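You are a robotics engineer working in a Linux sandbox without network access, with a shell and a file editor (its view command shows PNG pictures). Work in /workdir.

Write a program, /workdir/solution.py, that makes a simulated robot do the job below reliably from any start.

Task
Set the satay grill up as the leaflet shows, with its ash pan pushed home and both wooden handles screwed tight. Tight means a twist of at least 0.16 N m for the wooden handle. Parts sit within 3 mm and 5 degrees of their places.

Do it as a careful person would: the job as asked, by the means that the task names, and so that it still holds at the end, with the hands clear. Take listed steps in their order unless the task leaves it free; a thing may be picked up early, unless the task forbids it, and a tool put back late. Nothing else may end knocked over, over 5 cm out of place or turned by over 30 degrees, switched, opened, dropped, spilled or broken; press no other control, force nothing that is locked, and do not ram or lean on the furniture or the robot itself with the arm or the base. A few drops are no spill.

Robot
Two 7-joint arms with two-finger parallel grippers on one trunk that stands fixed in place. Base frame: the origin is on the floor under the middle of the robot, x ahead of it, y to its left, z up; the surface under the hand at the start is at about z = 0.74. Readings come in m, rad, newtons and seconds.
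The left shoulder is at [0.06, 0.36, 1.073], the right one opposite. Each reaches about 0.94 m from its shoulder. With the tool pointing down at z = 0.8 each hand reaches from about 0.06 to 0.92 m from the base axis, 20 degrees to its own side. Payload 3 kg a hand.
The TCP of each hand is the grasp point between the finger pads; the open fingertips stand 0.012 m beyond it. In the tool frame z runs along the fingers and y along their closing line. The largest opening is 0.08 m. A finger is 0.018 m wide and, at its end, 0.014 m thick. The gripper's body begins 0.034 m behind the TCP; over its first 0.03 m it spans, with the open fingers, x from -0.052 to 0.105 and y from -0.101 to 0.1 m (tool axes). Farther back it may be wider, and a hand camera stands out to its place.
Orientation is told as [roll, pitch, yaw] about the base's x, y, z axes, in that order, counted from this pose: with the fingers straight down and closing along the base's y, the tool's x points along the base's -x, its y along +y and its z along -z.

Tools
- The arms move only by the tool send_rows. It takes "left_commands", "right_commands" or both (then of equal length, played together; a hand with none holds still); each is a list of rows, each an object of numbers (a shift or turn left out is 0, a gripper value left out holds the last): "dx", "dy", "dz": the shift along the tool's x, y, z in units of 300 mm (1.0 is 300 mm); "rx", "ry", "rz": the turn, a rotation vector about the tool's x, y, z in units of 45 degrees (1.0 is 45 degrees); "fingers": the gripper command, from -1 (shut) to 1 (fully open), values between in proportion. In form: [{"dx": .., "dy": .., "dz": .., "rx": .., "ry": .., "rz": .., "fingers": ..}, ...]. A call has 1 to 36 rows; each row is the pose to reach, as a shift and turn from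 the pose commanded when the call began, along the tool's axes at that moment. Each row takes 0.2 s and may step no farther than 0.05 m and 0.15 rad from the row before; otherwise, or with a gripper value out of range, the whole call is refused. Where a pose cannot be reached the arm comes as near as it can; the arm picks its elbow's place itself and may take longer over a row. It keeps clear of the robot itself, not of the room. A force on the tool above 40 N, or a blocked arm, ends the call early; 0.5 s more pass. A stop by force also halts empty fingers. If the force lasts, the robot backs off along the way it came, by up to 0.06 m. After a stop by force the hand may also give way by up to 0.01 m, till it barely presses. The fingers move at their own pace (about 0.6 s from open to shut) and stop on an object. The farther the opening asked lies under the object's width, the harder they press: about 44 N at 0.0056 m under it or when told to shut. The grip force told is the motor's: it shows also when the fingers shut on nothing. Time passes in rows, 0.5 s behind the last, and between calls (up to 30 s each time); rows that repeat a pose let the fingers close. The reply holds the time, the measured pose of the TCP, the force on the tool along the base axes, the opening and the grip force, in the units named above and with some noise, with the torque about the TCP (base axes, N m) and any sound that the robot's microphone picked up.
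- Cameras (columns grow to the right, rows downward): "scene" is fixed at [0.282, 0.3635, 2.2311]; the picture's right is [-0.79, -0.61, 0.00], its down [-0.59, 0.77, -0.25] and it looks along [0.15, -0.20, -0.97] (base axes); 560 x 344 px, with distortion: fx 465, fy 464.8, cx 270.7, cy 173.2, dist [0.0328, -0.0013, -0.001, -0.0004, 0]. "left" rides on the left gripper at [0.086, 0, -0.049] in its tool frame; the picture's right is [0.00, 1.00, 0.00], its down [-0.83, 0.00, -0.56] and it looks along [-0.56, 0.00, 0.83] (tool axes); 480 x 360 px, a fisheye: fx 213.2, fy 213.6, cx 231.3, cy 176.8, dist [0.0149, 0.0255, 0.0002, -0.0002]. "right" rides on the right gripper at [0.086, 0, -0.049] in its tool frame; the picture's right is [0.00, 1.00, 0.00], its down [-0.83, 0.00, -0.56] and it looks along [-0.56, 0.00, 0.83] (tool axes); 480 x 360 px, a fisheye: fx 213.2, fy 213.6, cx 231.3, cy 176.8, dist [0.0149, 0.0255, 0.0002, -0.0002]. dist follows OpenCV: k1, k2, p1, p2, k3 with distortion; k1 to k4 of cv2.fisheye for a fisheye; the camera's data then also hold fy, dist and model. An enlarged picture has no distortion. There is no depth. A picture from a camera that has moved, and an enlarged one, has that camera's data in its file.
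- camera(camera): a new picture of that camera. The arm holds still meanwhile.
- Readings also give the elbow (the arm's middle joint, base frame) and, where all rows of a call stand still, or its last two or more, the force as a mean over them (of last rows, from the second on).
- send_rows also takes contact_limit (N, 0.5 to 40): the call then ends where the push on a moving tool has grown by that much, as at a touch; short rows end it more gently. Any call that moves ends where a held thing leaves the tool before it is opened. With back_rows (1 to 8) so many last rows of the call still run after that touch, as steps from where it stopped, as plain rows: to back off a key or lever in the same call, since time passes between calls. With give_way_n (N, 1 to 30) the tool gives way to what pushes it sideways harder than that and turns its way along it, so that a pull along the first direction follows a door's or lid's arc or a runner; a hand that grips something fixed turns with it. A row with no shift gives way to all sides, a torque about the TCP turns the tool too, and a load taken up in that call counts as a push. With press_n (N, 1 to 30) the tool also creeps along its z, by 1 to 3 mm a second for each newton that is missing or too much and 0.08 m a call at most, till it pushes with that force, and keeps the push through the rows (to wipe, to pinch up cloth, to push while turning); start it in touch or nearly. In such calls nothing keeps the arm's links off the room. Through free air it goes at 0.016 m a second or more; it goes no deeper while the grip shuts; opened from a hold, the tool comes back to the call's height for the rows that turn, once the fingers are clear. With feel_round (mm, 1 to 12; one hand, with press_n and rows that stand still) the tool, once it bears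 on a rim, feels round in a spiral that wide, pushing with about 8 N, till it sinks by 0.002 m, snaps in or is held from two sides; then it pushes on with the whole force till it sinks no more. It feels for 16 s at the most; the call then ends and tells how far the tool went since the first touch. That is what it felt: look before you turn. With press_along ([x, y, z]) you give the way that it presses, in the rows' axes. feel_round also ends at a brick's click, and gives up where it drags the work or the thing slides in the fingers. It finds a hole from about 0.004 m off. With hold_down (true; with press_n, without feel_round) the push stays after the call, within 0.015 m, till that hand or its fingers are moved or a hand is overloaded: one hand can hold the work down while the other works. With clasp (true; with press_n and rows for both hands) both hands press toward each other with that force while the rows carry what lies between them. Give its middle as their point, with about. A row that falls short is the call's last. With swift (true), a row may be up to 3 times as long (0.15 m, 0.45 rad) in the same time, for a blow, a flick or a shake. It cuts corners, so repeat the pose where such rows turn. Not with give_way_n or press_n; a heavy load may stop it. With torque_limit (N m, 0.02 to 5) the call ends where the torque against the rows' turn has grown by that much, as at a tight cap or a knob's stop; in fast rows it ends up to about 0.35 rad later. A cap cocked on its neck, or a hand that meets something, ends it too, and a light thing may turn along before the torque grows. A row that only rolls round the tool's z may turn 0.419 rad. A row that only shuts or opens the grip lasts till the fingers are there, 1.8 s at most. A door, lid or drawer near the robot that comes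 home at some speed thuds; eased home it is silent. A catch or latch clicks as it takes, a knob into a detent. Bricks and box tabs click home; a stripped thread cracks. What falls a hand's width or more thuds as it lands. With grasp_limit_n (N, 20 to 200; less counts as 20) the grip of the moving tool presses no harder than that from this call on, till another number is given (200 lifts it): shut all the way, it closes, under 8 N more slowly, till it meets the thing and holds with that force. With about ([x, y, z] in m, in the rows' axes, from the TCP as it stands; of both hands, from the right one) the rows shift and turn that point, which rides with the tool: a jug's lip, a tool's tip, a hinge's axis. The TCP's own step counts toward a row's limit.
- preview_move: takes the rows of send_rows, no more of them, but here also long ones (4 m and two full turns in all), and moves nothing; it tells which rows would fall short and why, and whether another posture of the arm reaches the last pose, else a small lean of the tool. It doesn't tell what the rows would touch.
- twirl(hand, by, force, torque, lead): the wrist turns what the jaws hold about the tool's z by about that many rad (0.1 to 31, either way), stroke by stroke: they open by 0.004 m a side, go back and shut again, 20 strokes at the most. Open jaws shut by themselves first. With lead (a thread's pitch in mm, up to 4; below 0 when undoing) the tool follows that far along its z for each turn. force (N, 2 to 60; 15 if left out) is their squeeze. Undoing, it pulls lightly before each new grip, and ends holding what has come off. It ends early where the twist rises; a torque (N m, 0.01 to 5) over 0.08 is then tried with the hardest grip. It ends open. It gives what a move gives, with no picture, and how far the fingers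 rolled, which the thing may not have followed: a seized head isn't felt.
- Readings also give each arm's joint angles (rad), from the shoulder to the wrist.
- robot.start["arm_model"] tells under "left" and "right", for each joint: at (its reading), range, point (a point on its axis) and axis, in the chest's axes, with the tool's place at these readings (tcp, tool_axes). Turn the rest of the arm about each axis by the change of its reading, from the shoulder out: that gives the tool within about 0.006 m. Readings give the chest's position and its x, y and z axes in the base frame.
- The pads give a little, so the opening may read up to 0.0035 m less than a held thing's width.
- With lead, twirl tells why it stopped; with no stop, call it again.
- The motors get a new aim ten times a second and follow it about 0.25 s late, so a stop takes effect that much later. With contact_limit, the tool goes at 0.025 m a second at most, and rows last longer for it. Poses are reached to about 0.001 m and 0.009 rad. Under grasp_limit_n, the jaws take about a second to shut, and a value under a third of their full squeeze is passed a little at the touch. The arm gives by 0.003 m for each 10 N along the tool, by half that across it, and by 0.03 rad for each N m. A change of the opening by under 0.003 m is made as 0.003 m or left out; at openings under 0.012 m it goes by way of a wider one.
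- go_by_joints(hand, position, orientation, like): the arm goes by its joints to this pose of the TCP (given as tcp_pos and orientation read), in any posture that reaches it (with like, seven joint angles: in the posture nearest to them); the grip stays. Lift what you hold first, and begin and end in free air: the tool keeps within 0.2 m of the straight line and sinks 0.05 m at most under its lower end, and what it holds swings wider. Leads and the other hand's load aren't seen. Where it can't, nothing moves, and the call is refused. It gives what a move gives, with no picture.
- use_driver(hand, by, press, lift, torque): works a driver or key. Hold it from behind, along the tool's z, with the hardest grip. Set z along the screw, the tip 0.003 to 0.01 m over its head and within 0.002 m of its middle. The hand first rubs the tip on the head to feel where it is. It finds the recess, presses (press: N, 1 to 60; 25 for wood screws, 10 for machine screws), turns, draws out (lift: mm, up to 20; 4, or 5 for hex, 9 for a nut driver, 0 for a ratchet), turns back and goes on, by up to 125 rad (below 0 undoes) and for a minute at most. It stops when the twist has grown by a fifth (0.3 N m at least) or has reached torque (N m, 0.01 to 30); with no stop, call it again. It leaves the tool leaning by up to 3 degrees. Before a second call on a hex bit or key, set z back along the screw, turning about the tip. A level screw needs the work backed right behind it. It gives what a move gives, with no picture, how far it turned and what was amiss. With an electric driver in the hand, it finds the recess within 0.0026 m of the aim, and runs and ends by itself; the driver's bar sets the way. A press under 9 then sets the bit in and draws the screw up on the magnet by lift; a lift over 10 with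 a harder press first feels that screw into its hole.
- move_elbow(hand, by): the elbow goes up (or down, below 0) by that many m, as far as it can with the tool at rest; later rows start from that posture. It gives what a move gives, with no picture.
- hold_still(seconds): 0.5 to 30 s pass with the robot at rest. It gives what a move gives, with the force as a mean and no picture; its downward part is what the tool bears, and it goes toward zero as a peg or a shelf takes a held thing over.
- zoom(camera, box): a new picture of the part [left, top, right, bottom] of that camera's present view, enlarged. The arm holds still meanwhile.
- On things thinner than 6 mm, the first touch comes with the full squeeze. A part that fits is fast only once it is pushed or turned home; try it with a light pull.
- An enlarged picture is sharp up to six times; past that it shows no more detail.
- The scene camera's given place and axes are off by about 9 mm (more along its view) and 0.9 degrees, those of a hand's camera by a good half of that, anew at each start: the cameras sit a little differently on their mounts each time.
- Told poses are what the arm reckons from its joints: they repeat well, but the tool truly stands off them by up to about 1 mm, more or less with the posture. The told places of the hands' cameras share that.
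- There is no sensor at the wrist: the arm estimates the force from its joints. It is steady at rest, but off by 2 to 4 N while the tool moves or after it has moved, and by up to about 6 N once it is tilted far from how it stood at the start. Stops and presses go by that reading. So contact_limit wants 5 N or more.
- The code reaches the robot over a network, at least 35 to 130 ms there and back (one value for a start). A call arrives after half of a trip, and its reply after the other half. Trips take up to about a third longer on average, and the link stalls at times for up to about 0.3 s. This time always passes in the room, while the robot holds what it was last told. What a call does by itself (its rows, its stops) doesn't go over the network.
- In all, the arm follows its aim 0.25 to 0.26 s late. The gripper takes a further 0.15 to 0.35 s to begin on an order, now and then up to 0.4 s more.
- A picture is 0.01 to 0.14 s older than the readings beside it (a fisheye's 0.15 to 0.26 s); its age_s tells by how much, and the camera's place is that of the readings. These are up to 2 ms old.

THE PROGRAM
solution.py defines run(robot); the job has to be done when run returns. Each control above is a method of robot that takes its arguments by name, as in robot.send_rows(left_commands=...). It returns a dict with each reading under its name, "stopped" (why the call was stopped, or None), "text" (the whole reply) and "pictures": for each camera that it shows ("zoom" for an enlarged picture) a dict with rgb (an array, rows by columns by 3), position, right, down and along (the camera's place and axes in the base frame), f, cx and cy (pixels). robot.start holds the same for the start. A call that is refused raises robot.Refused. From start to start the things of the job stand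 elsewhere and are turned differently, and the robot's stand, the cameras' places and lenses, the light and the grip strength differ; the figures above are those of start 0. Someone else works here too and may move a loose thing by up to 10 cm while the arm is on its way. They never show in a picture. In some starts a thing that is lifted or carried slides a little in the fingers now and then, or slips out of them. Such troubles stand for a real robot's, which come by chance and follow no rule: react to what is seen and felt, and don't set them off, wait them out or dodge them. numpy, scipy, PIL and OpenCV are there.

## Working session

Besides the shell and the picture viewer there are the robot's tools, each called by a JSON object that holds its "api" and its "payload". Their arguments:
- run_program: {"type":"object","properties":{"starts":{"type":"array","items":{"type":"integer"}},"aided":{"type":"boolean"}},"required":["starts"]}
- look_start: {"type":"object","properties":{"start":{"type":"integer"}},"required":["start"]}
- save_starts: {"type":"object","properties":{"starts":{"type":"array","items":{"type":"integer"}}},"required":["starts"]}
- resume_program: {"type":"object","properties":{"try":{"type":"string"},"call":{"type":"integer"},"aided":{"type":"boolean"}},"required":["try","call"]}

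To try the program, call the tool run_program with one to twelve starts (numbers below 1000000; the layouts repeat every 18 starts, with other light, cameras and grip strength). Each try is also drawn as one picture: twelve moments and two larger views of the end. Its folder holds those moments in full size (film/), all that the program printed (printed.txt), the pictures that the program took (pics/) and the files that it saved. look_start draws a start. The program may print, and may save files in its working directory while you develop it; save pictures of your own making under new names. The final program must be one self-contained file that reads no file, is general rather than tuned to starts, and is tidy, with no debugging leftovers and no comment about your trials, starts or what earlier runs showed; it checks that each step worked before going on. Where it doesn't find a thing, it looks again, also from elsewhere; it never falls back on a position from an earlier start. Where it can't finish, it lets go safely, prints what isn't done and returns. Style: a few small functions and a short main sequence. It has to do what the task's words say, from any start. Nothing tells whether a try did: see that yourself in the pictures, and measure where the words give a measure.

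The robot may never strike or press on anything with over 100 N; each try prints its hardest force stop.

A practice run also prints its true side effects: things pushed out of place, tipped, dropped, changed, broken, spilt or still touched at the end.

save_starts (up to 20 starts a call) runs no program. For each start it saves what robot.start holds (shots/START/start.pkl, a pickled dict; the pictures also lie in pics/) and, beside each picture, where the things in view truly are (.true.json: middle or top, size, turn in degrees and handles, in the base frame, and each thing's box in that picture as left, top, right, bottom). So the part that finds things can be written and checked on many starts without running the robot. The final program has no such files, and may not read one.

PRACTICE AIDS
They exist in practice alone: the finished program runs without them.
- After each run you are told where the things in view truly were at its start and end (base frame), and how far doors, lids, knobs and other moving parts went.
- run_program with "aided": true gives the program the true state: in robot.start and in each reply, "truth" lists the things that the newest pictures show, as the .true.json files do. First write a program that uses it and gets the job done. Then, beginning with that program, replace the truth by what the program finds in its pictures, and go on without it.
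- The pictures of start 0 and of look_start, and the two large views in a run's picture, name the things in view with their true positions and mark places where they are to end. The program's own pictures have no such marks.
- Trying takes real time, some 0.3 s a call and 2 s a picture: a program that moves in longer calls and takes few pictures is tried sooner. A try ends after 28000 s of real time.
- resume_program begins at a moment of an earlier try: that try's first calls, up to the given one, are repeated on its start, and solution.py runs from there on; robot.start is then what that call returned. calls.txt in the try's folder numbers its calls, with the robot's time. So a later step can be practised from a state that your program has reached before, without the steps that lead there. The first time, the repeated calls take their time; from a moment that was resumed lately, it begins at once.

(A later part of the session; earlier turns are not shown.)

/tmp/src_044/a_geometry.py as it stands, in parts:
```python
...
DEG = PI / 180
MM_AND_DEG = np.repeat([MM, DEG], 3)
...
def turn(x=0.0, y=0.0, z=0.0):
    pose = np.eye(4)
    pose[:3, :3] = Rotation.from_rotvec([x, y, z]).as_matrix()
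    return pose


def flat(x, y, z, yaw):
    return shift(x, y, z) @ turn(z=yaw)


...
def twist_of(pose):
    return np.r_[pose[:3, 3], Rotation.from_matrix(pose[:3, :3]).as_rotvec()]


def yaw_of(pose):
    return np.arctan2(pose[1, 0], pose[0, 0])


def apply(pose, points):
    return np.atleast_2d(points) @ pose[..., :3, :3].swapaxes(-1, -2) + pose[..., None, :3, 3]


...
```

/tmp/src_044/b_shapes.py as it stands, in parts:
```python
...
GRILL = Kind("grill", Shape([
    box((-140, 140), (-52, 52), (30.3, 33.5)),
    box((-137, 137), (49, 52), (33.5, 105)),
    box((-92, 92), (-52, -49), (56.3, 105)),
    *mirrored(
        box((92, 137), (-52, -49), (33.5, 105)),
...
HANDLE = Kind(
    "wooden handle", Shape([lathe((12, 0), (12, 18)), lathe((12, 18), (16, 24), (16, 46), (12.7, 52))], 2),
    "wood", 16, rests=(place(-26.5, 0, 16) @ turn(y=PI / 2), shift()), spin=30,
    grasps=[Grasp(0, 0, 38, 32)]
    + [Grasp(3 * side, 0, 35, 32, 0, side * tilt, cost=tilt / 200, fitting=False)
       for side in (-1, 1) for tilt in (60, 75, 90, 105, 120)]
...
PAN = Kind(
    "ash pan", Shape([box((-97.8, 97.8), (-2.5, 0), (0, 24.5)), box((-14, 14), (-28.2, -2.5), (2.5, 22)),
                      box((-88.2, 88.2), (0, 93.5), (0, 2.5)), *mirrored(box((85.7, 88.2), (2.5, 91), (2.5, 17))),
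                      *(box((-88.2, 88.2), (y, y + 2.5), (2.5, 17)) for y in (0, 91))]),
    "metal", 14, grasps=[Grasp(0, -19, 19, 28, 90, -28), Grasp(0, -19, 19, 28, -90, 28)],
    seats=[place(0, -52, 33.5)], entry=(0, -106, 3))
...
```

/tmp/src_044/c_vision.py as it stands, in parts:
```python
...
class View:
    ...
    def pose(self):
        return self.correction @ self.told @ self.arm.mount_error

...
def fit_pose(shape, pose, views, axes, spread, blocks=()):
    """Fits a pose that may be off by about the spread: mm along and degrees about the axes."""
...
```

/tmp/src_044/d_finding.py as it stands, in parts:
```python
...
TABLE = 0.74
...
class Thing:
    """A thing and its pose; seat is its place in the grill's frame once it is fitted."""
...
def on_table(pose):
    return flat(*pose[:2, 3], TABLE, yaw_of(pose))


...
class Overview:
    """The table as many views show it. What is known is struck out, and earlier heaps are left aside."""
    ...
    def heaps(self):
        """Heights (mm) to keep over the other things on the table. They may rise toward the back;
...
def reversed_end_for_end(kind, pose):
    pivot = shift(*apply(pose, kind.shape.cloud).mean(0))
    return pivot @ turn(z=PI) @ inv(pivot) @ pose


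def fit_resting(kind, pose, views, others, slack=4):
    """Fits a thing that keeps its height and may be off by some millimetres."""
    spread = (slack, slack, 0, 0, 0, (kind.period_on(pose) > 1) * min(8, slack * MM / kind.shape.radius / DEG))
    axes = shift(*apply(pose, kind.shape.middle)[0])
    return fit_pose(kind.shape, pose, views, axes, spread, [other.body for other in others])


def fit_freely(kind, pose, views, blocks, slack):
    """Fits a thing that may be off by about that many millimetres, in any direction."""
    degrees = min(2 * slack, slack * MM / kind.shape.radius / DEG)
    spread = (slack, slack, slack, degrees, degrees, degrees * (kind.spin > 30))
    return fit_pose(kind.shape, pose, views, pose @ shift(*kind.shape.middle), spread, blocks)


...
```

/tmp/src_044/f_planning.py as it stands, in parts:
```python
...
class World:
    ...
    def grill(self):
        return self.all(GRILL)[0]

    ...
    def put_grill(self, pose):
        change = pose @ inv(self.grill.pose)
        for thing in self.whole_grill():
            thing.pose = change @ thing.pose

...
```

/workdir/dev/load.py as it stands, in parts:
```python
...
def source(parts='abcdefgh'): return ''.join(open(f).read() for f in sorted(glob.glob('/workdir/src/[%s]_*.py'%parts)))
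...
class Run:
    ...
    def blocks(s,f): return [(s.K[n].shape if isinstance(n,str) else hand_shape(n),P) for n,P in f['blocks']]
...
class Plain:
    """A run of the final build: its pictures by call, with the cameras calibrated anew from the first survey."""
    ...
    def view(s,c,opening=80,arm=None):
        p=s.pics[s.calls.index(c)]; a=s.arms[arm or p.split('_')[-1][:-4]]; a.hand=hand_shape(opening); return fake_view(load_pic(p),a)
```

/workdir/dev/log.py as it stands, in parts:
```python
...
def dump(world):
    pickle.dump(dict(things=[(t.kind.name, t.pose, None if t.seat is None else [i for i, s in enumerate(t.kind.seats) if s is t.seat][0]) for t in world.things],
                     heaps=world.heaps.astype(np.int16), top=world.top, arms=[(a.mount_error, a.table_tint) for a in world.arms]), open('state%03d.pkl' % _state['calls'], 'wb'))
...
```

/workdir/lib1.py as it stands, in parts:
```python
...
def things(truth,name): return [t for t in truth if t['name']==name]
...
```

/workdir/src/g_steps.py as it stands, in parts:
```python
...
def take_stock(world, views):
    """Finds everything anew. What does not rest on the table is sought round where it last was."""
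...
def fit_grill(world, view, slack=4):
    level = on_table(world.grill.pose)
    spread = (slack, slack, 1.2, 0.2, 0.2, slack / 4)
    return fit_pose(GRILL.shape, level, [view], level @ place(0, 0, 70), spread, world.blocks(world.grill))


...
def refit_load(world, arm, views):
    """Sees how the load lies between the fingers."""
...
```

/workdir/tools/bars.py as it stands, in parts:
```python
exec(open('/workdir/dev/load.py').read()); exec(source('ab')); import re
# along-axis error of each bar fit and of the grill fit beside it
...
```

View /tmp/a.png

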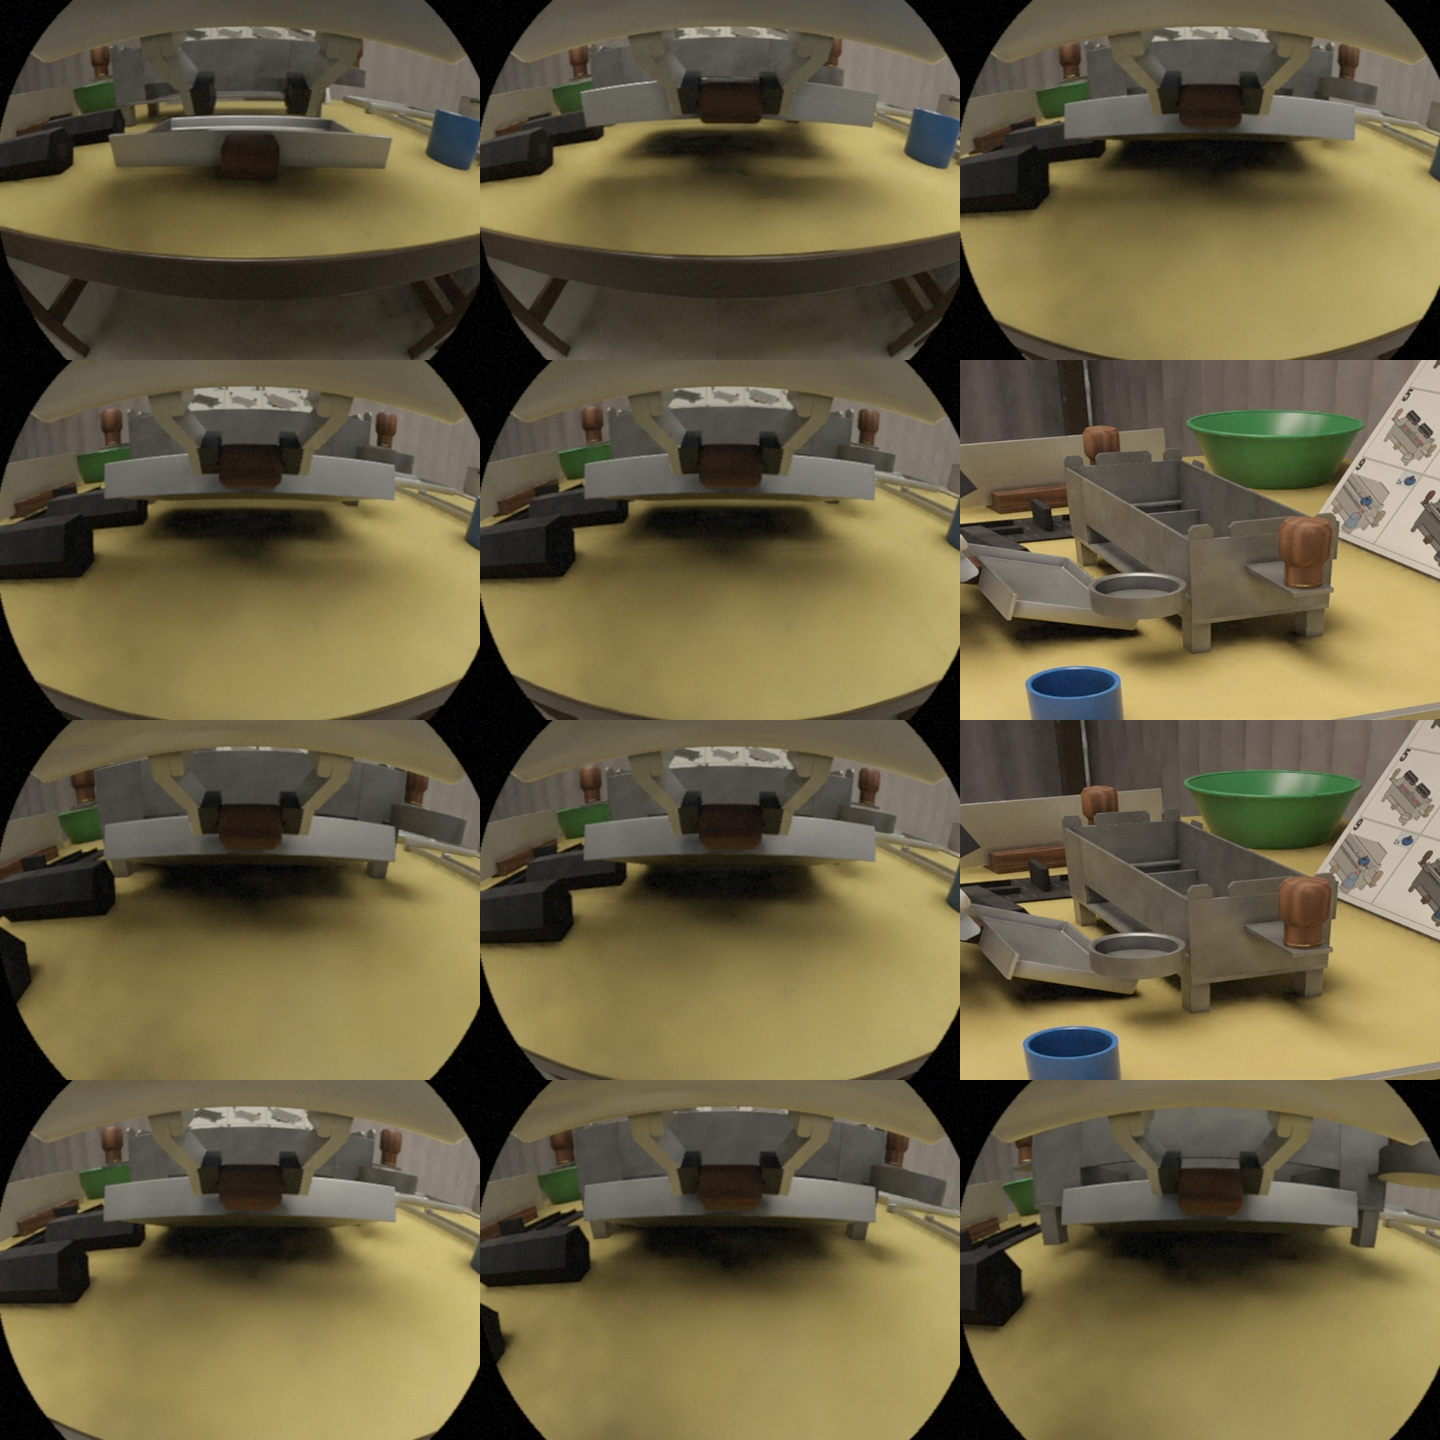

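```bash
cd /workdir; cat > /tmp/z9.py <<'EOF'
exec(open('/workdir/dev/load.py').read()); exec(source('abcdefg'))
R=Plain('044_start1016'); W=R.world; W.things=[]; W.untight=None
take_stock(W,R.first)
pickle.dump(dict(things=[(t.kind.name,t.pose,None) for t in W.things],heaps=W.heaps.astype(np.int16),top=W.top,arms=[(a.mount_error,a.table_tint) for a in W.arms]),open('/workdir/runs/044_start1016/state078.pkl','wb'))
for first in (79,111,143):
    i=R.calls.index(first); V=[R.view(c) for c in R.calls[i:i+12]]
    guesses=[g for g,_ in Overview(V,W.heaps).guesses(GRILL,3)]; guesses+=[reversed_end_for_end(GRILL,guesses[0])]
    for g in guesses:
        t=time.time(); p,q=fit_resting(GRILL,g,V,[]); 
        out=[np.round(apply(g,GRILL.shape.middle)[0],3).tolist(),round(yaw_of(g)/DEG),'level',round(q,2)]
        for sl in (6,12):
            f,q2=fit_freely(GRILL,g,V,[],sl); f2,q3=fit_freely(GRILL,f,V,[],4)
            out+=['| free',sl,round(q2,2),round(q3,2),np.round(apply(f2,GRILL.shape.middle)[0],3).tolist(),np.round(twist_of(inv(on_table(f2))@f2)/MM_AND_DEG,1)[2:5].tolist()]
        print(first,*out,'%.0fs'%(time.time()-t),flush=True)
EOF
OMP_NUM_THREADS=1 python /tmp/z9.py > /tmp/z9.txt 2>&1 &
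cat > /tmp/z10.py <<'EOF'
exec(open('/workdir/dev/load.py').read()); exec(source('abcdefg'))
R=Plain('044_start1013'); W=R.world; arm=R.arms['left']; seat=PAN.seats[0]
W.things=[Thing(GRILL,flat(0.711,0.05,TABLE,-100*DEG))]; W.things+=[Thing(HANDLE,W.grill.pose@s,s) for s in HANDLE.seats]
own=R.view(169,28); g=max(PAN.grasps,key=lambda g:(arm.pose@inv(g.pose))[2,2])
pan=Thing(PAN,arm.pose@inv(g.pose)); W.things.append(pan); arm.load,arm.held=pan,inv(g.pose)
def rep(c,*a): print(c,*a,'held chg',np.round(twist_of(arm.held@g.pose)/MM_AND_DEG,1).tolist(),'pan in grill',np.round(twist_of(inv(W.grill.pose@seat)@pan.pose)/MM_AND_DEG,1).tolist(),flush=True)
refit_load(W,arm,[own]); rep(169)
for c in (171,176,179,184,187,192,205):
    side=R.view(c+1,80,'right'); own=R.view(c,28)
    fs,q=fit_grill(W,side); W.put_grill(fs); G,q2=fit_grill(W,own); W.put_grill(G); side.correction=G@inv(fs)
    V=[own,side]; t=time.time()
    for a in (0,-24,-12,12,24):
        p,q=fit_pose(PAN.shape,arm.pose@turn(y=a*DEG)@arm.held,V,arm.pose,(6,0.6,4,0.5,5,0.3),W.blocks(pan))
        print('     start',a,'q %.2f'%q,np.round(twist_of(inv(arm.pose)@p@g.pose)/MM_AND_DEG,1).tolist())
    print('   as before q %.2f'%fit_pose(PAN.shape,arm.pose@arm.held,V,arm.pose,(1.2,0.5,1,0.3,1,0.3),W.blocks(pan))[1],'%.1fs'%(time.time()-t))
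    try: refit_load(W,arm,V)
    except Trouble as e: print(e)
    rep(c)
EOF
OMP_NUM_THREADS=1 python /tmp/z10.py; wait; cat /tmp/z9.txt
```

```text
169 held chg [-0.3, 0.0, -0.3, -0.0, 0.1, -0.1] pan in grill [28.9, -107.9, -2.7, -0.4, 0.0, 10.0]
     start 0 q 0.61 [2.7, 0.1, 7.4, 0.0, 1.2, 0.0]
     start -24 q 0.34 [1.6, -0.2, 0.4, 0.5, -24.5, -0.1]
     start -12 q 0.61 [2.7, 0.1, 7.4, 0.0, 1.1, 0.0]
     start 12 q 0.64 [-0.3, -0.1, 2.9, -0.1, 18.6, -0.1]
     start 24 q 0.65 [-0.3, -0.1, 2.9, -0.0, 18.6, -0.1]
   as before q 0.29 0.9s
171 held chg [2.7, 0.1, 7.4, 0.0, 1.2, 0.0] pan in grill [-24.9, -88.8, -1.9, -0.7, -0.2, 9.7]
     start 0 q 0.52 [3.0, 0.2, 7.2, -0.2, 1.0, -0.1]
     start -24 q 0.41 [7.1, 0.1, 8.3, -0.1, -9.1, -0.0]
     start -12 q 0.45 [0.2, 0.0, 10.1, -0.0, -1.4, 0.1]
     start 12 q 0.74 [-3.9, 0.2, 5.8, -0.0, 18.7, 0.1]
     start 24 q 0.74 [-3.9, 0.2, 5.8, -0.0, 18.7, 0.1]
   as before q 0.52 0.8s
176 held chg [2.9, 0.2, 7.3, -0.1, 1.0, -0.0] pan in grill [-30.4, -104.7, 2.9, 1.0, -0.3, 6.7]
     start 0 q 0.49 [4.7, 0.1, 6.6, 0.0, -0.4, 0.1]
     start -24 q 0.41 [5.4, 0.3, 8.4, -0.0, -6.1, 0.1]
     start -12 q 0.51 [4.4, 0.1, 6.7, -0.0, -0.1, 0.1]
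     start 12 q 0.64 [3.7, -0.0, 5.1, -0.0, 16.4, 0.3]
     start 24 q 0.65 [3.7, -0.0, 5.1, -0.0, 16.4, 0.4]
   as before q 0.47 0.8s
179 held chg [3.4, 0.3, 7.1, -0.1, 0.6, 0.0] pan in grill [-45.7, -105.2, 3.9, -0.3, -0.3, 1.5]
     start 0 q 0.58 [4.1, 0.4, 8.9, -0.0, -2.0, 0.1]
     start -24 q 0.56 [4.5, 0.3, 9.9, -0.1, -5.3, 0.0]
     start -12 q 0.49 [6.7, 0.4, 9.7, -0.0, -8.8, 0.1]
     start 12 q 0.73 [3.5, 0.0, 1.4, -0.1, 14.9, -0.0]
     start 24 q 0.73 [3.5, 0.0, 1.4, -0.0, 14.9, -0.0]
   as before q 0.57 0.8s
184 held chg [4.0, 0.4, 8.1, -0.0, 0.0, 0.1] pan in grill [-49.1, -47.4, 0.7, 0.2, -0.2, -0.0]
     start 0 q 0.53 [1.3, 0.6, 8.9, 0.2, 2.9, 0.2]
     start -24 q 0.43 [4.1, 0.6, 10.7, 0.0, -6.7, 0.0]
     start -12 q 0.49 [1.8, 0.5, 10.0, -0.1, -0.7, -0.0]
     start 12 q 0.77 [-1.0, 0.5, 4.0, 0.0, 20.5, 0.1]
     start 24 q 0.77 [-1.0, 0.5, 4.0, 0.0, 20.5, 0.1]
   as before q 0.51 0.8s
187 held chg [3.7, 0.5, 8.5, 0.0, -0.2, 0.1] pan in grill [-47.8, -110.2, 3.6, -0.6, 0.0, 0.3]
     start 0 q 0.52 [5.1, 0.4, 7.5, 0.2, -0.1, 0.3]
     start -24 q 0.31 [-18.3, 0.4, 0.7, 0.1, -18.1, 0.1]
     start -12 q 0.45 [5.6, 0.5, 9.6, 0.2, -6.6, 0.2]
     start 12 q 0.56 [1.9, -0.7, 2.2, 0.3, 20.6, 0.2]
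     start 24 q 0.59 [1.7, -0.7, 2.1, 0.3, 20.8, 0.2]
   as before q 0.52 0.9s
192 held chg [4.9, 0.4, 7.6, 0.1, -0.0, 0.3] pan in grill [-51.4, -104.1, 3.8, -0.3, -0.1, -0.3]
     start 0 q 0.51 [4.2, 0.4, 6.6, 0.4, 5.2, 0.6]
     start -24 q 0.35 [-6.2, 0.4, -1.4, 0.2, -29.4, 0.5]
     start -12 q 0.49 [4.9, 0.6, 11.1, 0.4, -7.2, 0.4]
     start 12 q 0.70 [2.0, 0.1, 1.3, 0.3, 21.6, 0.3]
     start 24 q 0.70 [1.9, 0.1, 1.4, 0.3, 21.6, 0.4]
   as before q 0.49 0.8s
205 held chg [4.7, 0.6, 8.5, 0.3, -0.5, 0.3] pan in grill [-50.1, -103.3, 3.5, 0.6, -0.4, 0.5]
79 [0.616, -0.108, 0.798] -9 level 0.38 | free 6 0.82 0.82 [0.613, -0.121, 0.809] [12.3, 3.0, 3.9] | free 12 0.82 0.82 [0.613, -0.121, 0.809] [12.3, 3.0, 3.9] 10s
79 [0.686, -0.098, 0.798] 171 level 0.25 | free 6 0.35 0.35 [0.717, -0.069, 0.806] [6.2, -2.6, -3.1] | free 12 0.46 0.45 [0.653, -0.065, 0.809] [9.7, -2.5, -3.9] 11s
79 [0.546, -0.102, 0.798] 0 level 0.23 | free 6 0.45 0.44 [0.556, -0.118, 0.813] [16.1, 2.9, 3.8] | free 12 0.45 0.45 [0.559, -0.118, 0.813] [16.1, 2.9, 4.0] 11s
79 [0.64, -0.059, 0.798] 171 level 0.33 | free 6 0.43 0.45 [0.653, -0.065, 0.809] [9.7, -2.5, -3.9] | free 12 0.68 0.68 [0.618, -0.063, 0.812] [12.2, -2.8, -3.9] 10s
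111 [0.612, -0.12, 0.798] -6 level 0.42 | free 6 0.81 0.81 [0.613, -0.122, 0.809] [12.2, 2.9, 3.9] | free 12 0.81 0.81 [0.613, -0.122, 0.809] [12.2, 2.9, 3.9] 9s
111 [0.695, -0.059, 0.798] 171 level 0.23 | free 6 0.35 0.35 [0.704, -0.069, 0.806] [6.8, -2.4, -3.4] | free 12 0.35 0.35 [0.704, -0.07, 0.806] [6.6, -2.3, -3.5] 9s
111 [0.54, -0.105, 0.798] 0 level 0.23 | free 6 0.4 0.42 [0.554, -0.117, 0.813] [16.3, 2.8, 3.7] | free 12 0.45 0.43 [0.56, -0.118, 0.813] [15.7, 2.9, 3.7] 9s
111 [0.633, -0.071, 0.798] 174 level 0.37 | free 6 0.68 0.68 [0.618, -0.063, 0.812] [12.1, -2.5, -3.9] | free 12 0.68 0.68 [0.618, -0.063, 0.812] [12.1, -2.5, -3.9] 9s
143 [0.613, -0.126, 0.798] -3 level 0.42 | free 6 0.81 0.81 [0.613, -0.121, 0.809] [12.2, 2.9, 3.9] | free 12 0.81 0.81 [0.613, -0.121, 0.809] [12.2, 2.9, 3.9] 9s
143 [0.699, -0.075, 0.798] 162 level 0.22 | free 6 0.3 0.31 [0.704, -0.072, 0.807] [8.3, -1.0, -1.7] | free 12 0.34 0.34 [0.727, -0.07, 0.805] [5.3, -2.6, -3.4] 7s
143 [0.541, -0.102, 0.798] -3 level 0.22 | free 6 0.46 0.46 [0.562, -0.118, 0.812] [15.6, 2.7, 3.9] | free 12 0.81 0.81 [0.613, -0.121, 0.809] [12.2, 2.9, 3.9] 7s
143 [0.632, -0.076, 0.798] 177 level 0.37 | free 6 0.68 0.68 [0.617, -0.063, 0.812] [12.2, -2.7, -3.9] | free 12 0.68 0.68 [0.617, -0.063, 0.812] [12.2, -2.7, -3.9] 7s
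```

```bash
cd /workdir; cmp solution.py dev/final_044.py && echo same; wc -l solution.py src/*; ls runs | tail -15; cat mk.sh
```

```text
same
  1914 solution.py
   174 src/a_geometry.py
   161 src/b_shapes.py
   159 src/c_vision.py
   320 src/d_finding.py
   203 src/e_arms.py
   438 src/f_planning.py
   434 src/g_steps.py
    25 src/h_main.py
  3828 total
039_start1009
040_start1009
041_start1009
042_start1009
043_start1004
044_start1012
044_start1013
044_start1014
044_start1015
044_start1016
044_start1017
044_start1018
044_start1019
044_start1020
044_start1021
#!/bin/bash
# mk.sh ["{start: (try, call[, 1])}"] : development build;  mk.sh final : clean build
cd /workdir
cat src/[a-h]_*.py > solution.py
if [ "$1" = final ]; then exit; fi
if [ -n "$1" ]; then echo "import os; RESUME = $1[int(os.getcwd().split('start')[-1])]" >> solution.py; else echo "RESUME = None" >> solution.py; fi
cat dev/log.py >> solution.py
[ -f dev/extra.py ] && cat dev/extra.py >> solution.py
python -m py_compile solution.py
```

```bash
cd /workdir; cat src/a_geometry.py src/b_shapes.py
```

```text
"""Sets the satay grill up as its leaflet shows.

Every part is known by its shape. The hand cameras find the parts and fit these shapes to
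the edges in their pictures; a planner then picks a hand and a grasp that are in reach and
clear of everything else. Poses are 4x4 matrices in the base frame; lengths are in metres,
except in the shape tables, which are in millimetres.
"""
from contextlib import suppress
from dataclasses import dataclass
from functools import cache
from itertools import cycle, islice, product

import cv2
import numpy as np
from numpy.linalg import inv, norm
from scipy.ndimage import gaussian_filter1d
from scipy.sparse.csgraph import dijkstra
from scipy.spatial import ConvexHull
from scipy.spatial.distance import cdist
from scipy.spatial.transform import Rotation

PI = np.pi
MM = 0.001
DEG = PI / 180
MM_AND_DEG = np.repeat([MM, DEG], 3)


class Trouble(Exception):
    """A step did not go as planned."""


# ---------------------------------------------------------------- poses and shapes

def shift(x=0.0, y=0.0, z=0.0):
    pose = np.eye(4)
    pose[:3, 3] = x, y, z
    return pose


def turn(x=0.0, y=0.0, z=0.0):
    pose = np.eye(4)
    pose[:3, :3] = Rotation.from_rotvec([x, y, z]).as_matrix()
    return pose


def flat(x, y, z, yaw):
    return shift(x, y, z) @ turn(z=yaw)


def nudge(twist):
    return shift(*twist[:3]) @ turn(*twist[3:])


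def twist_of(pose):
    return np.r_[pose[:3, 3], Rotation.from_matrix(pose[:3, :3]).as_rotvec()]


def yaw_of(pose):
    return np.arctan2(pose[1, 0], pose[0, 0])


def apply(pose, points):
    return np.atleast_2d(points) @ pose[..., :3, :3].swapaxes(-1, -2) + pose[..., None, :3, 3]


def dot(a, b):
    return (a * b).sum(-1, keepdims=True)


def unit(vectors):
    return vectors / (norm(vectors, axis=-1, keepdims=True) + 1e-9)


def gap(a, b):
    """The distance and the angle between two poses."""
    twist = twist_of(inv(a) @ b)
    return norm(twist[:3]), norm(twist[3:])


def between(a, b, count):
    """Poses at even steps on the straight way from a to b, with b as the last."""
    twist = twist_of(inv(a) @ b)
    return [a @ nudge(twist * i / count) for i in range(1, count + 1)]


def in_batches(function, poses, size=60, axis=0):
    """Applies a function to a few poses at a time, which saves memory."""
    return np.concatenate([function(poses[i:i + size]) for i in range(0, len(poses), size)], axis)


def box(xs, ys, zs):
    return np.array(list(product(xs, ys, zs)), float)


def prism(xs, outline):
    return np.array([(x, y, z) for x in xs for y, z in outline], float)


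def lathe(*profile, sides=range(32)):
    angles = np.array(sides) * PI / 16
    return np.array([(r * np.cos(a), r * np.sin(a), z) for r, z in profile for a in angles])


def tube(*section):
    return [lathe(*section, sides=(i, i + 1)) for i in range(32)]


def mirrored(*solids, signs=(-1, 1, 1)):
    return [*solids, *(solid * signs for solid in solids)]


class Shape:
    """Convex solids, with sample points along their edges and all over their faces."""

    def __init__(self, solids, step=4):
        self.solids = [solid * MM for solid in solids]
        hulls = [ConvexHull(solid) for solid in self.solids]
        planes = [np.unique(hull.equations.round(7), axis=0) for hull in hulls]
        self.planes = np.vstack(planes)
        self.firsts = np.cumsum([0] + [len(p) for p in planes[:-1]])
        edges = np.array([edge for hull in hulls for edge in self.edges(hull, step * MM)])
        points, _, one, two = edges.transpose(1, 0, 2)
        bare = np.ones(len(edges), bool)
        for a, b in ((one, two), (two, one)):
            inward = a * (a * b).sum(1, keepdims=True) - b
            inward /= norm(inward, axis=1, keepdims=True)
            bare &= self.distance(points + 0.2 * MM * (inward + a / 2)) > 0
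        self.points, self.tangents, self.one, self.two = edges[bare].transpose(1, 0, 2)
        skin = np.vstack([self.points] + [self.skin(hull) for hull in hulls])
        self.cloud = skin[np.unique((skin / (6 * MM)).round(), axis=0, return_index=True)[1]]
        self.sketch = self.cloud[np.linspace(0, len(self.cloud) - 1, 160).astype(int)]
        self.middle = (skin.min(0) + skin.max(0)) / 2
        self.radius = norm(skin - self.middle, axis=1).max()

    @staticmethod
    def edges(hull, step):
        normals = hull.equations[:, :3]
        for i, j in ((i, j) for i, others in enumerate(hull.neighbors) for j in others if i < j):
            if normals[i] @ normals[j] < 0.9999:
                a, b = hull.points[np.intersect1d(hull.simplices[i], hull.simplices[j])]
                count = max(1, round(norm(b - a) / step))
                for t in (np.arange(count) + 0.5) / count:
                    yield a + t * (b - a), (b - a) / norm(b - a), normals[i], normals[j]

    @staticmethod
    def skin(hull):
        points = [hull.points]
        for corners in hull.points[hull.simplices]:
            count = int(norm(corners - corners[[1, 2, 0]], axis=1).max() / (6 * MM)) + 1
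            i, j = np.triu_indices(count + 1)
            points.append(np.c_[i, j - i, count - j] @ corners / count)
        return np.vstack(points)

    def distance(self, points):
        """How far at least each point lies outside the shape (below 0: inside)."""
        heights = points @ self.planes[:, :3].T + self.planes[:, 3]
        return np.maximum.reduceat(heights, self.firsts, axis=1).min(1)

    def hides(self, points, eye, margin=0.0):
        """Whether the shape, grown by the margin, lies between each point and the eye."""
        here = points @ self.planes[:, :3].T + self.planes[:, 3] - margin
        rate = (eye - points) @ self.planes[:, :3].T + 1e-12
        enter = np.maximum.reduceat(np.where(rate < 0, -here / rate, 0), self.firsts, axis=1)
        leave = np.minimum.reduceat(np.where(rate > 0, -here / rate, 2), self.firsts, axis=1)
        return ((enter.clip(0) < leave) & (leave < 1)).any(1)

    def outline(self, eye):
        """The indices of the edge points that show from the eye."""
        one, two = (((eye - self.points) * n).sum(1) > 0 for n in (self.one, self.two))
        sharp = (self.one * self.two).sum(1) < 0.8
        shown = np.flatnonzero((one != two) | (one & sharp))
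        lifted = self.points + 0.1 * MM * (self.one + self.two)
        return shown[~self.hides(lifted[shown], eye)]



# ---------------------------------------------------------------- the parts and the hand

DOWN = turn(y=PI)


def place(x, y, z, yaw=0):
    return flat(x * MM, y * MM, z * MM, yaw * DEG)


class Grasp:
    """The tool's pose in a thing's frame, in mm and degrees: fingers down and closing along y,
    then turned by the yaw, tilted so that the hand's camera rises, and rolled. The thing is that wide
    between the fingers. With a lean they come askew, and the thing rights itself in their grip.
    A grasp that is not for fitting only serves to put the thing elsewhere."""

    def __init__(self, x, y, z, width, yaw=0, tilt=0, lean=0, cost=0.0, play=9, roll=0, fitting=True):
        self.pose = place(x, y, z, yaw) @ DOWN @ turn(y=tilt * DEG) @ turn(x=roll * DEG)
        self.taking = turn(x=lean * DEG) @ self.pose
        self.width, self.opening, self.cost, self.fitting = width, max(round(width) + play, 14), cost, fitting


@dataclass(eq=False)
class Kind:
    """A kind of thing. Lengths are in mm and angles in degrees."""
    name: str
    shape: Shape
    colour: str                 # the stuff that it shows from all sides
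    height: float               # ... at this height over the table
    rests: tuple = (shift(),)   # how it may rest on the table
    spin: int = 360             # after how much of a turn about its own z it is the same; 30 or less: round
    roll: int = 360             # ... and about its own x
    grasps: tuple = ()
    seats: tuple = ()           # its places in the grill's frame
    entry: tuple = (0, 0, 25)   # from where it goes straight into its place

    def turned(self, *rotation):
        return shift(*self.shape.middle) @ turn(*rotation) @ shift(*-self.shape.middle)

    @property
    def spins(self):
        """The turns that make no difference to where it is gripped."""
        flips = [shift()] + [self.turned(PI)] * (self.roll == 180)
        return np.array([flip @ turn(z=angle * DEG) for flip in flips for angle in range(0, 360, self.spin)])

    def period_on(self, rest):
        """After how much of a turn on the table it looks the same, resting like that."""
        if abs(rest[2, 2]) < 0.9:
            return 180 if self.roll == 180 else 360
        return self.spin if self.spin > 30 else 1

    def upright(self, pose):
        """Of the poses that look the same, the one with y most level and z highest."""
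        axis, step = ((0, 0, DEG), 1) if self.spin <= 30 else ((DEG, 0, 0), self.roll)
        same = [pose @ self.turned(*np.multiply(axis, angle)) for angle in range(0, 360, step)]
        return max(same, key=lambda other: other[2, 2] - abs(other[2, 1]))


def tooth(a, b):
    return prism((137, 140), [(a, 105), (a, 113), (a + 3, 117), (b - 3, 117), (b, 113), (b, 105)])


# x runs along the grill, y from the ash pan's slot to the clips of the wind shield.
GRILL = Kind("grill", Shape([
    box((-140, 140), (-52, 52), (30.3, 33.5)),
    box((-137, 137), (49, 52), (33.5, 105)),
    box((-92, 92), (-52, -49), (56.3, 105)),
    *mirrored(
        box((92, 137), (-52, -49), (33.5, 105)),
        box((137, 140), (-52, 52), (33.5, 105)),
        tooth(-52, -36), tooth(-24, 24), tooth(36, 52),
        box((92, 95), (-49, 49), (33.5, 60.7)),
        box((129.5, 137), (-49, 49), (57, 60.7)),
        box((140, 212), (-14, 14), (76.5, 80)),
        lathe((4, 80), (4, 92.8), (3, 94), sides=range(0, 32, 2)) + (197, 0, 0),
        box((118, 136), (37, 50.7), (0, 30.3)),
        box((118, 136), (-50.7, -37), (0, 30.3)),
        box((108, 130), (52, 60.4), (73, 76)),
        box((127.5, 130), (52, 58), (76, 100)),
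        prism((108, 130), [(58, 76), (60.4, 76), (60.4, 106), (58, 100)])),
    box((118, 140), (-60, -52), (54.2, 57.4)),
    lathe((31.1, 54.2), (31.1, 57.4)) + (138, -88, 0),
    *(wall + (138, -88, 0) for wall in tube((27, 57.4), (28.3, 72), (31.1, 72), (31.1, 57.4)))]),
    "metal", 75)
RING = place(138, -88, 57.4)
HANDLE = Kind(
    "wooden handle", Shape([lathe((12, 0), (12, 18)), lathe((12, 18), (16, 24), (16, 46), (12.7, 52))], 2),
    "wood", 16, rests=(place(-26.5, 0, 16) @ turn(y=PI / 2), shift()), spin=30,
    grasps=[Grasp(0, 0, 38, 32)]
    + [Grasp(3 * side, 0, 35, 32, 0, side * tilt, cost=tilt / 200, fitting=False)
       for side in (-1, 1) for tilt in (60, 75, 90, 105, 120)]
    + [Grasp(0, 5 * side, 26, 52, cost=2, roll=side * 90, fitting=False) for side in (-1, 1)],
    seats=[place(x, 0, 80) for x in (197, -197)], entry=(0, 0, 24))
PAN = Kind(
    "ash pan", Shape([box((-97.8, 97.8), (-2.5, 0), (0, 24.5)), box((-14, 14), (-28.2, -2.5), (2.5, 22)),
                      box((-88.2, 88.2), (0, 93.5), (0, 2.5)), *mirrored(box((85.7, 88.2), (2.5, 91), (2.5, 17))),
                      *(box((-88.2, 88.2), (y, y + 2.5), (2.5, 17)) for y in (0, 91))]),
    "metal", 14, grasps=[Grasp(0, -19, 19, 28, 90, -28), Grasp(0, -19, 19, 28, -90, 28)],
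    seats=[place(0, -52, 33.5)], entry=(0, -106, 3))
GRATE = Kind(
    "fire grate", Shape([box((-134, 134), (-46.5, 46.5), (0, 3)), box((-4, 4), (-23.2, 23.2), (3, 33.2)),
                         *mirrored(*(box((25, 117), (y - 1.5, y + 1.5), (3, 11.3)) for y in (18, -18)))]),
    "dark", 4, spin=180, grasps=[Grasp(0, 0, 23, 8, 90), Grasp(0, 0, 25, 8, 90, 15, cost=1)],
    seats=[place(0, 0, 61.2)], entry=(0, 0, 65))
LOG = Kind(
    "charcoal log", Shape([prism((-50, 50), [(-9.8, 0), (9.8, 0), (19.6, 17), (9.8, 34), (-9.8, 34), (-19.6, 17)])], 3),
    "dark", 17, spin=180, roll=60,
    grasps=[Grasp(x, 0, 24.5, 39, 0, tilt, cost=(abs(x) + abs(tilt)) / 30, play=6)
            for x in (-20, 0, 20) for tilt in (-15, 0, 15)],
    seats=[place(x, 0, 64.8) for x in (71, -71)], entry=(0, 0, 52))
BAR = Kind(
    "skewer bar", Shape([box((-144.5, 144.5), (-4.8, 4.8), (4, 13.6)), *mirrored(box((144.5, 153), (-8.8, 8.8), (0, 17.6)))]),
    "metal", 11, spin=180, roll=90,
    grasps=[Grasp(x, 0, 19.5 + abs(tilt) / 8 + abs(lean) / 20, 10, 0, tilt, lean,
                  cost=(x / 45) ** 2 + (abs(tilt) + 2 * abs(lean)) / 12, fitting=abs(x) < 90)
            for x in (-90, -50, -25, 0, 25, 50, 90) for tilt in (-20, 0, 20) for lean in (-10, 0, 10)],
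    seats=[place(0, y, 101.2) for y in (30, -30)], entry=(0, 0, 24))
BAR_END = Shape([box((-152.6, -144), (-8.8, 8.8), (17.4, 17.6))], 1)
SHIELD = Kind(
    "wind shield", Shape([box((-125, 125), (-1.8, 1.8), (0, 80))]), "metal", 3,
    rests=(place(0, 40, 1.8) @ turn(x=PI / 2),), spin=180, roll=180,
    grasps=[Grasp(x, 0, 70, 3.6, 0, tilt, cost=(x / 40) ** 2 + abs(tilt) / 40)
            for x in (-50, -25, 0, 25, 50) for tilt in (-20, 0, 20)]
    + [Grasp(x, 0, 70, 3.6, 0, tilt, lean, cost=(x / 40) ** 2 + 1, play=76)
       for x in (-70, -55, 55, 70) for tilt in (-20, 0, 20) for lean in (-22, 22)],
    seats=[place(0, 55, 76)], entry=(0, 1.8, 40))
FLAT_SHIELD = Kind(
    "wind shield", Shape([box((-125, 125), (-40, 40), (0, 3.6))]), "metal", 3, spin=180,
    grasps=[Grasp(x, 0, 15.6 + abs(tilt) / 9, 71, yaw, tilt, cost=(x + abs(tilt)) / 30)
            for x in (30, 65) for yaw in (90, -90) for tilt in (-25, 0, 25)])
POT = Kind(
    "basting pot", Shape([lathe((26, 0), (26, 43)), *tube((23.5, 43), (23.5, 48), (26, 48), (26, 43))]),
    "blue", 32, rests=(shift(), place(-24, 0, 26) @ turn(y=PI / 2)), spin=15,
    grasps=[Grasp(0, 0, 35, 52, 0, tilt, cost=abs(tilt) / 40) for tilt in (-20, 0, 20)]
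    + [Grasp(0, 0, 29, 52, 0, side * tilt, cost=3) for side in (-1, 1) for tilt in (30, 45, 60, 90, 120)], seats=[RING])
MOUTH = place(0, 0, 48)
LID = Kind(
    "pot lid", Shape([lathe((19, 0), (21, 7)), lathe((26.3, 7), (26.3, 10)), lathe((7.9, 10), (7.9, 28), (6, 30))], 3),
    "blue", 9, spin=15,
    grasps=[Grasp(0, 0, 25 + abs(tilt) / 8, 16, 0, tilt, cost=abs(tilt) / 20) for tilt in (-20, 0, 20)]
    + [Grasp(side * 9, 0, 20, 16, 0, side * 90, cost=3) for side in (-1, 1)],
    seats=[RING @ place(0, 0, 41)], entry=(0, 0, 18))
BLOCK = Kind("slotted block", Shape(mirrored(box((-80, 80), (3.5, 22), (0, 25)), signs=(1, -1, 1))), "wood", 15, spin=180)
LEAFLET_ORDER = [HANDLE, PAN, GRATE, LOG, BAR, SHIELD, POT, LID]
FINGERTIPS = Shape(mirrored(prism((40.5, 49.4), [(9.1, -5.6), (9.1, 9.3), (-9.1, 12.8), (-9.1, -5.6)])[:, [1, 0, 2]],
                            signs=(1, -1, 1)), 2)


@cache
def hand_shape(opening):
    """The hand in the tool's frame, for an opening in whole millimetres."""
    y = opening / 2
    finger = [box((-9.5, 9.5), (y, y + 15), (-7, 12)),
              np.vstack([box((-9.5, 9.5), (y + 8, y + 15), (-7,)), box((-11, 11), (y + 15, y + 26), (-23, -34))])]
    return Shape([
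        *mirrored(*finger, signs=(1, -1, 1)),
        np.vstack([box((-20, 20), (-101, 101), (-34,)), box((-32, 32), (-104, 104), (-125,))]),
        box((-55, -28), (-18, 18), (-83, -44)),
        prism((-17, 17), [(25, -85), (25, -98), (92, -84), (110, -69), (95, -45)])[:, [1, 0, 2]],
        lathe((50, -100), (50, -300), sides=range(0, 32, 4))], 8)
```

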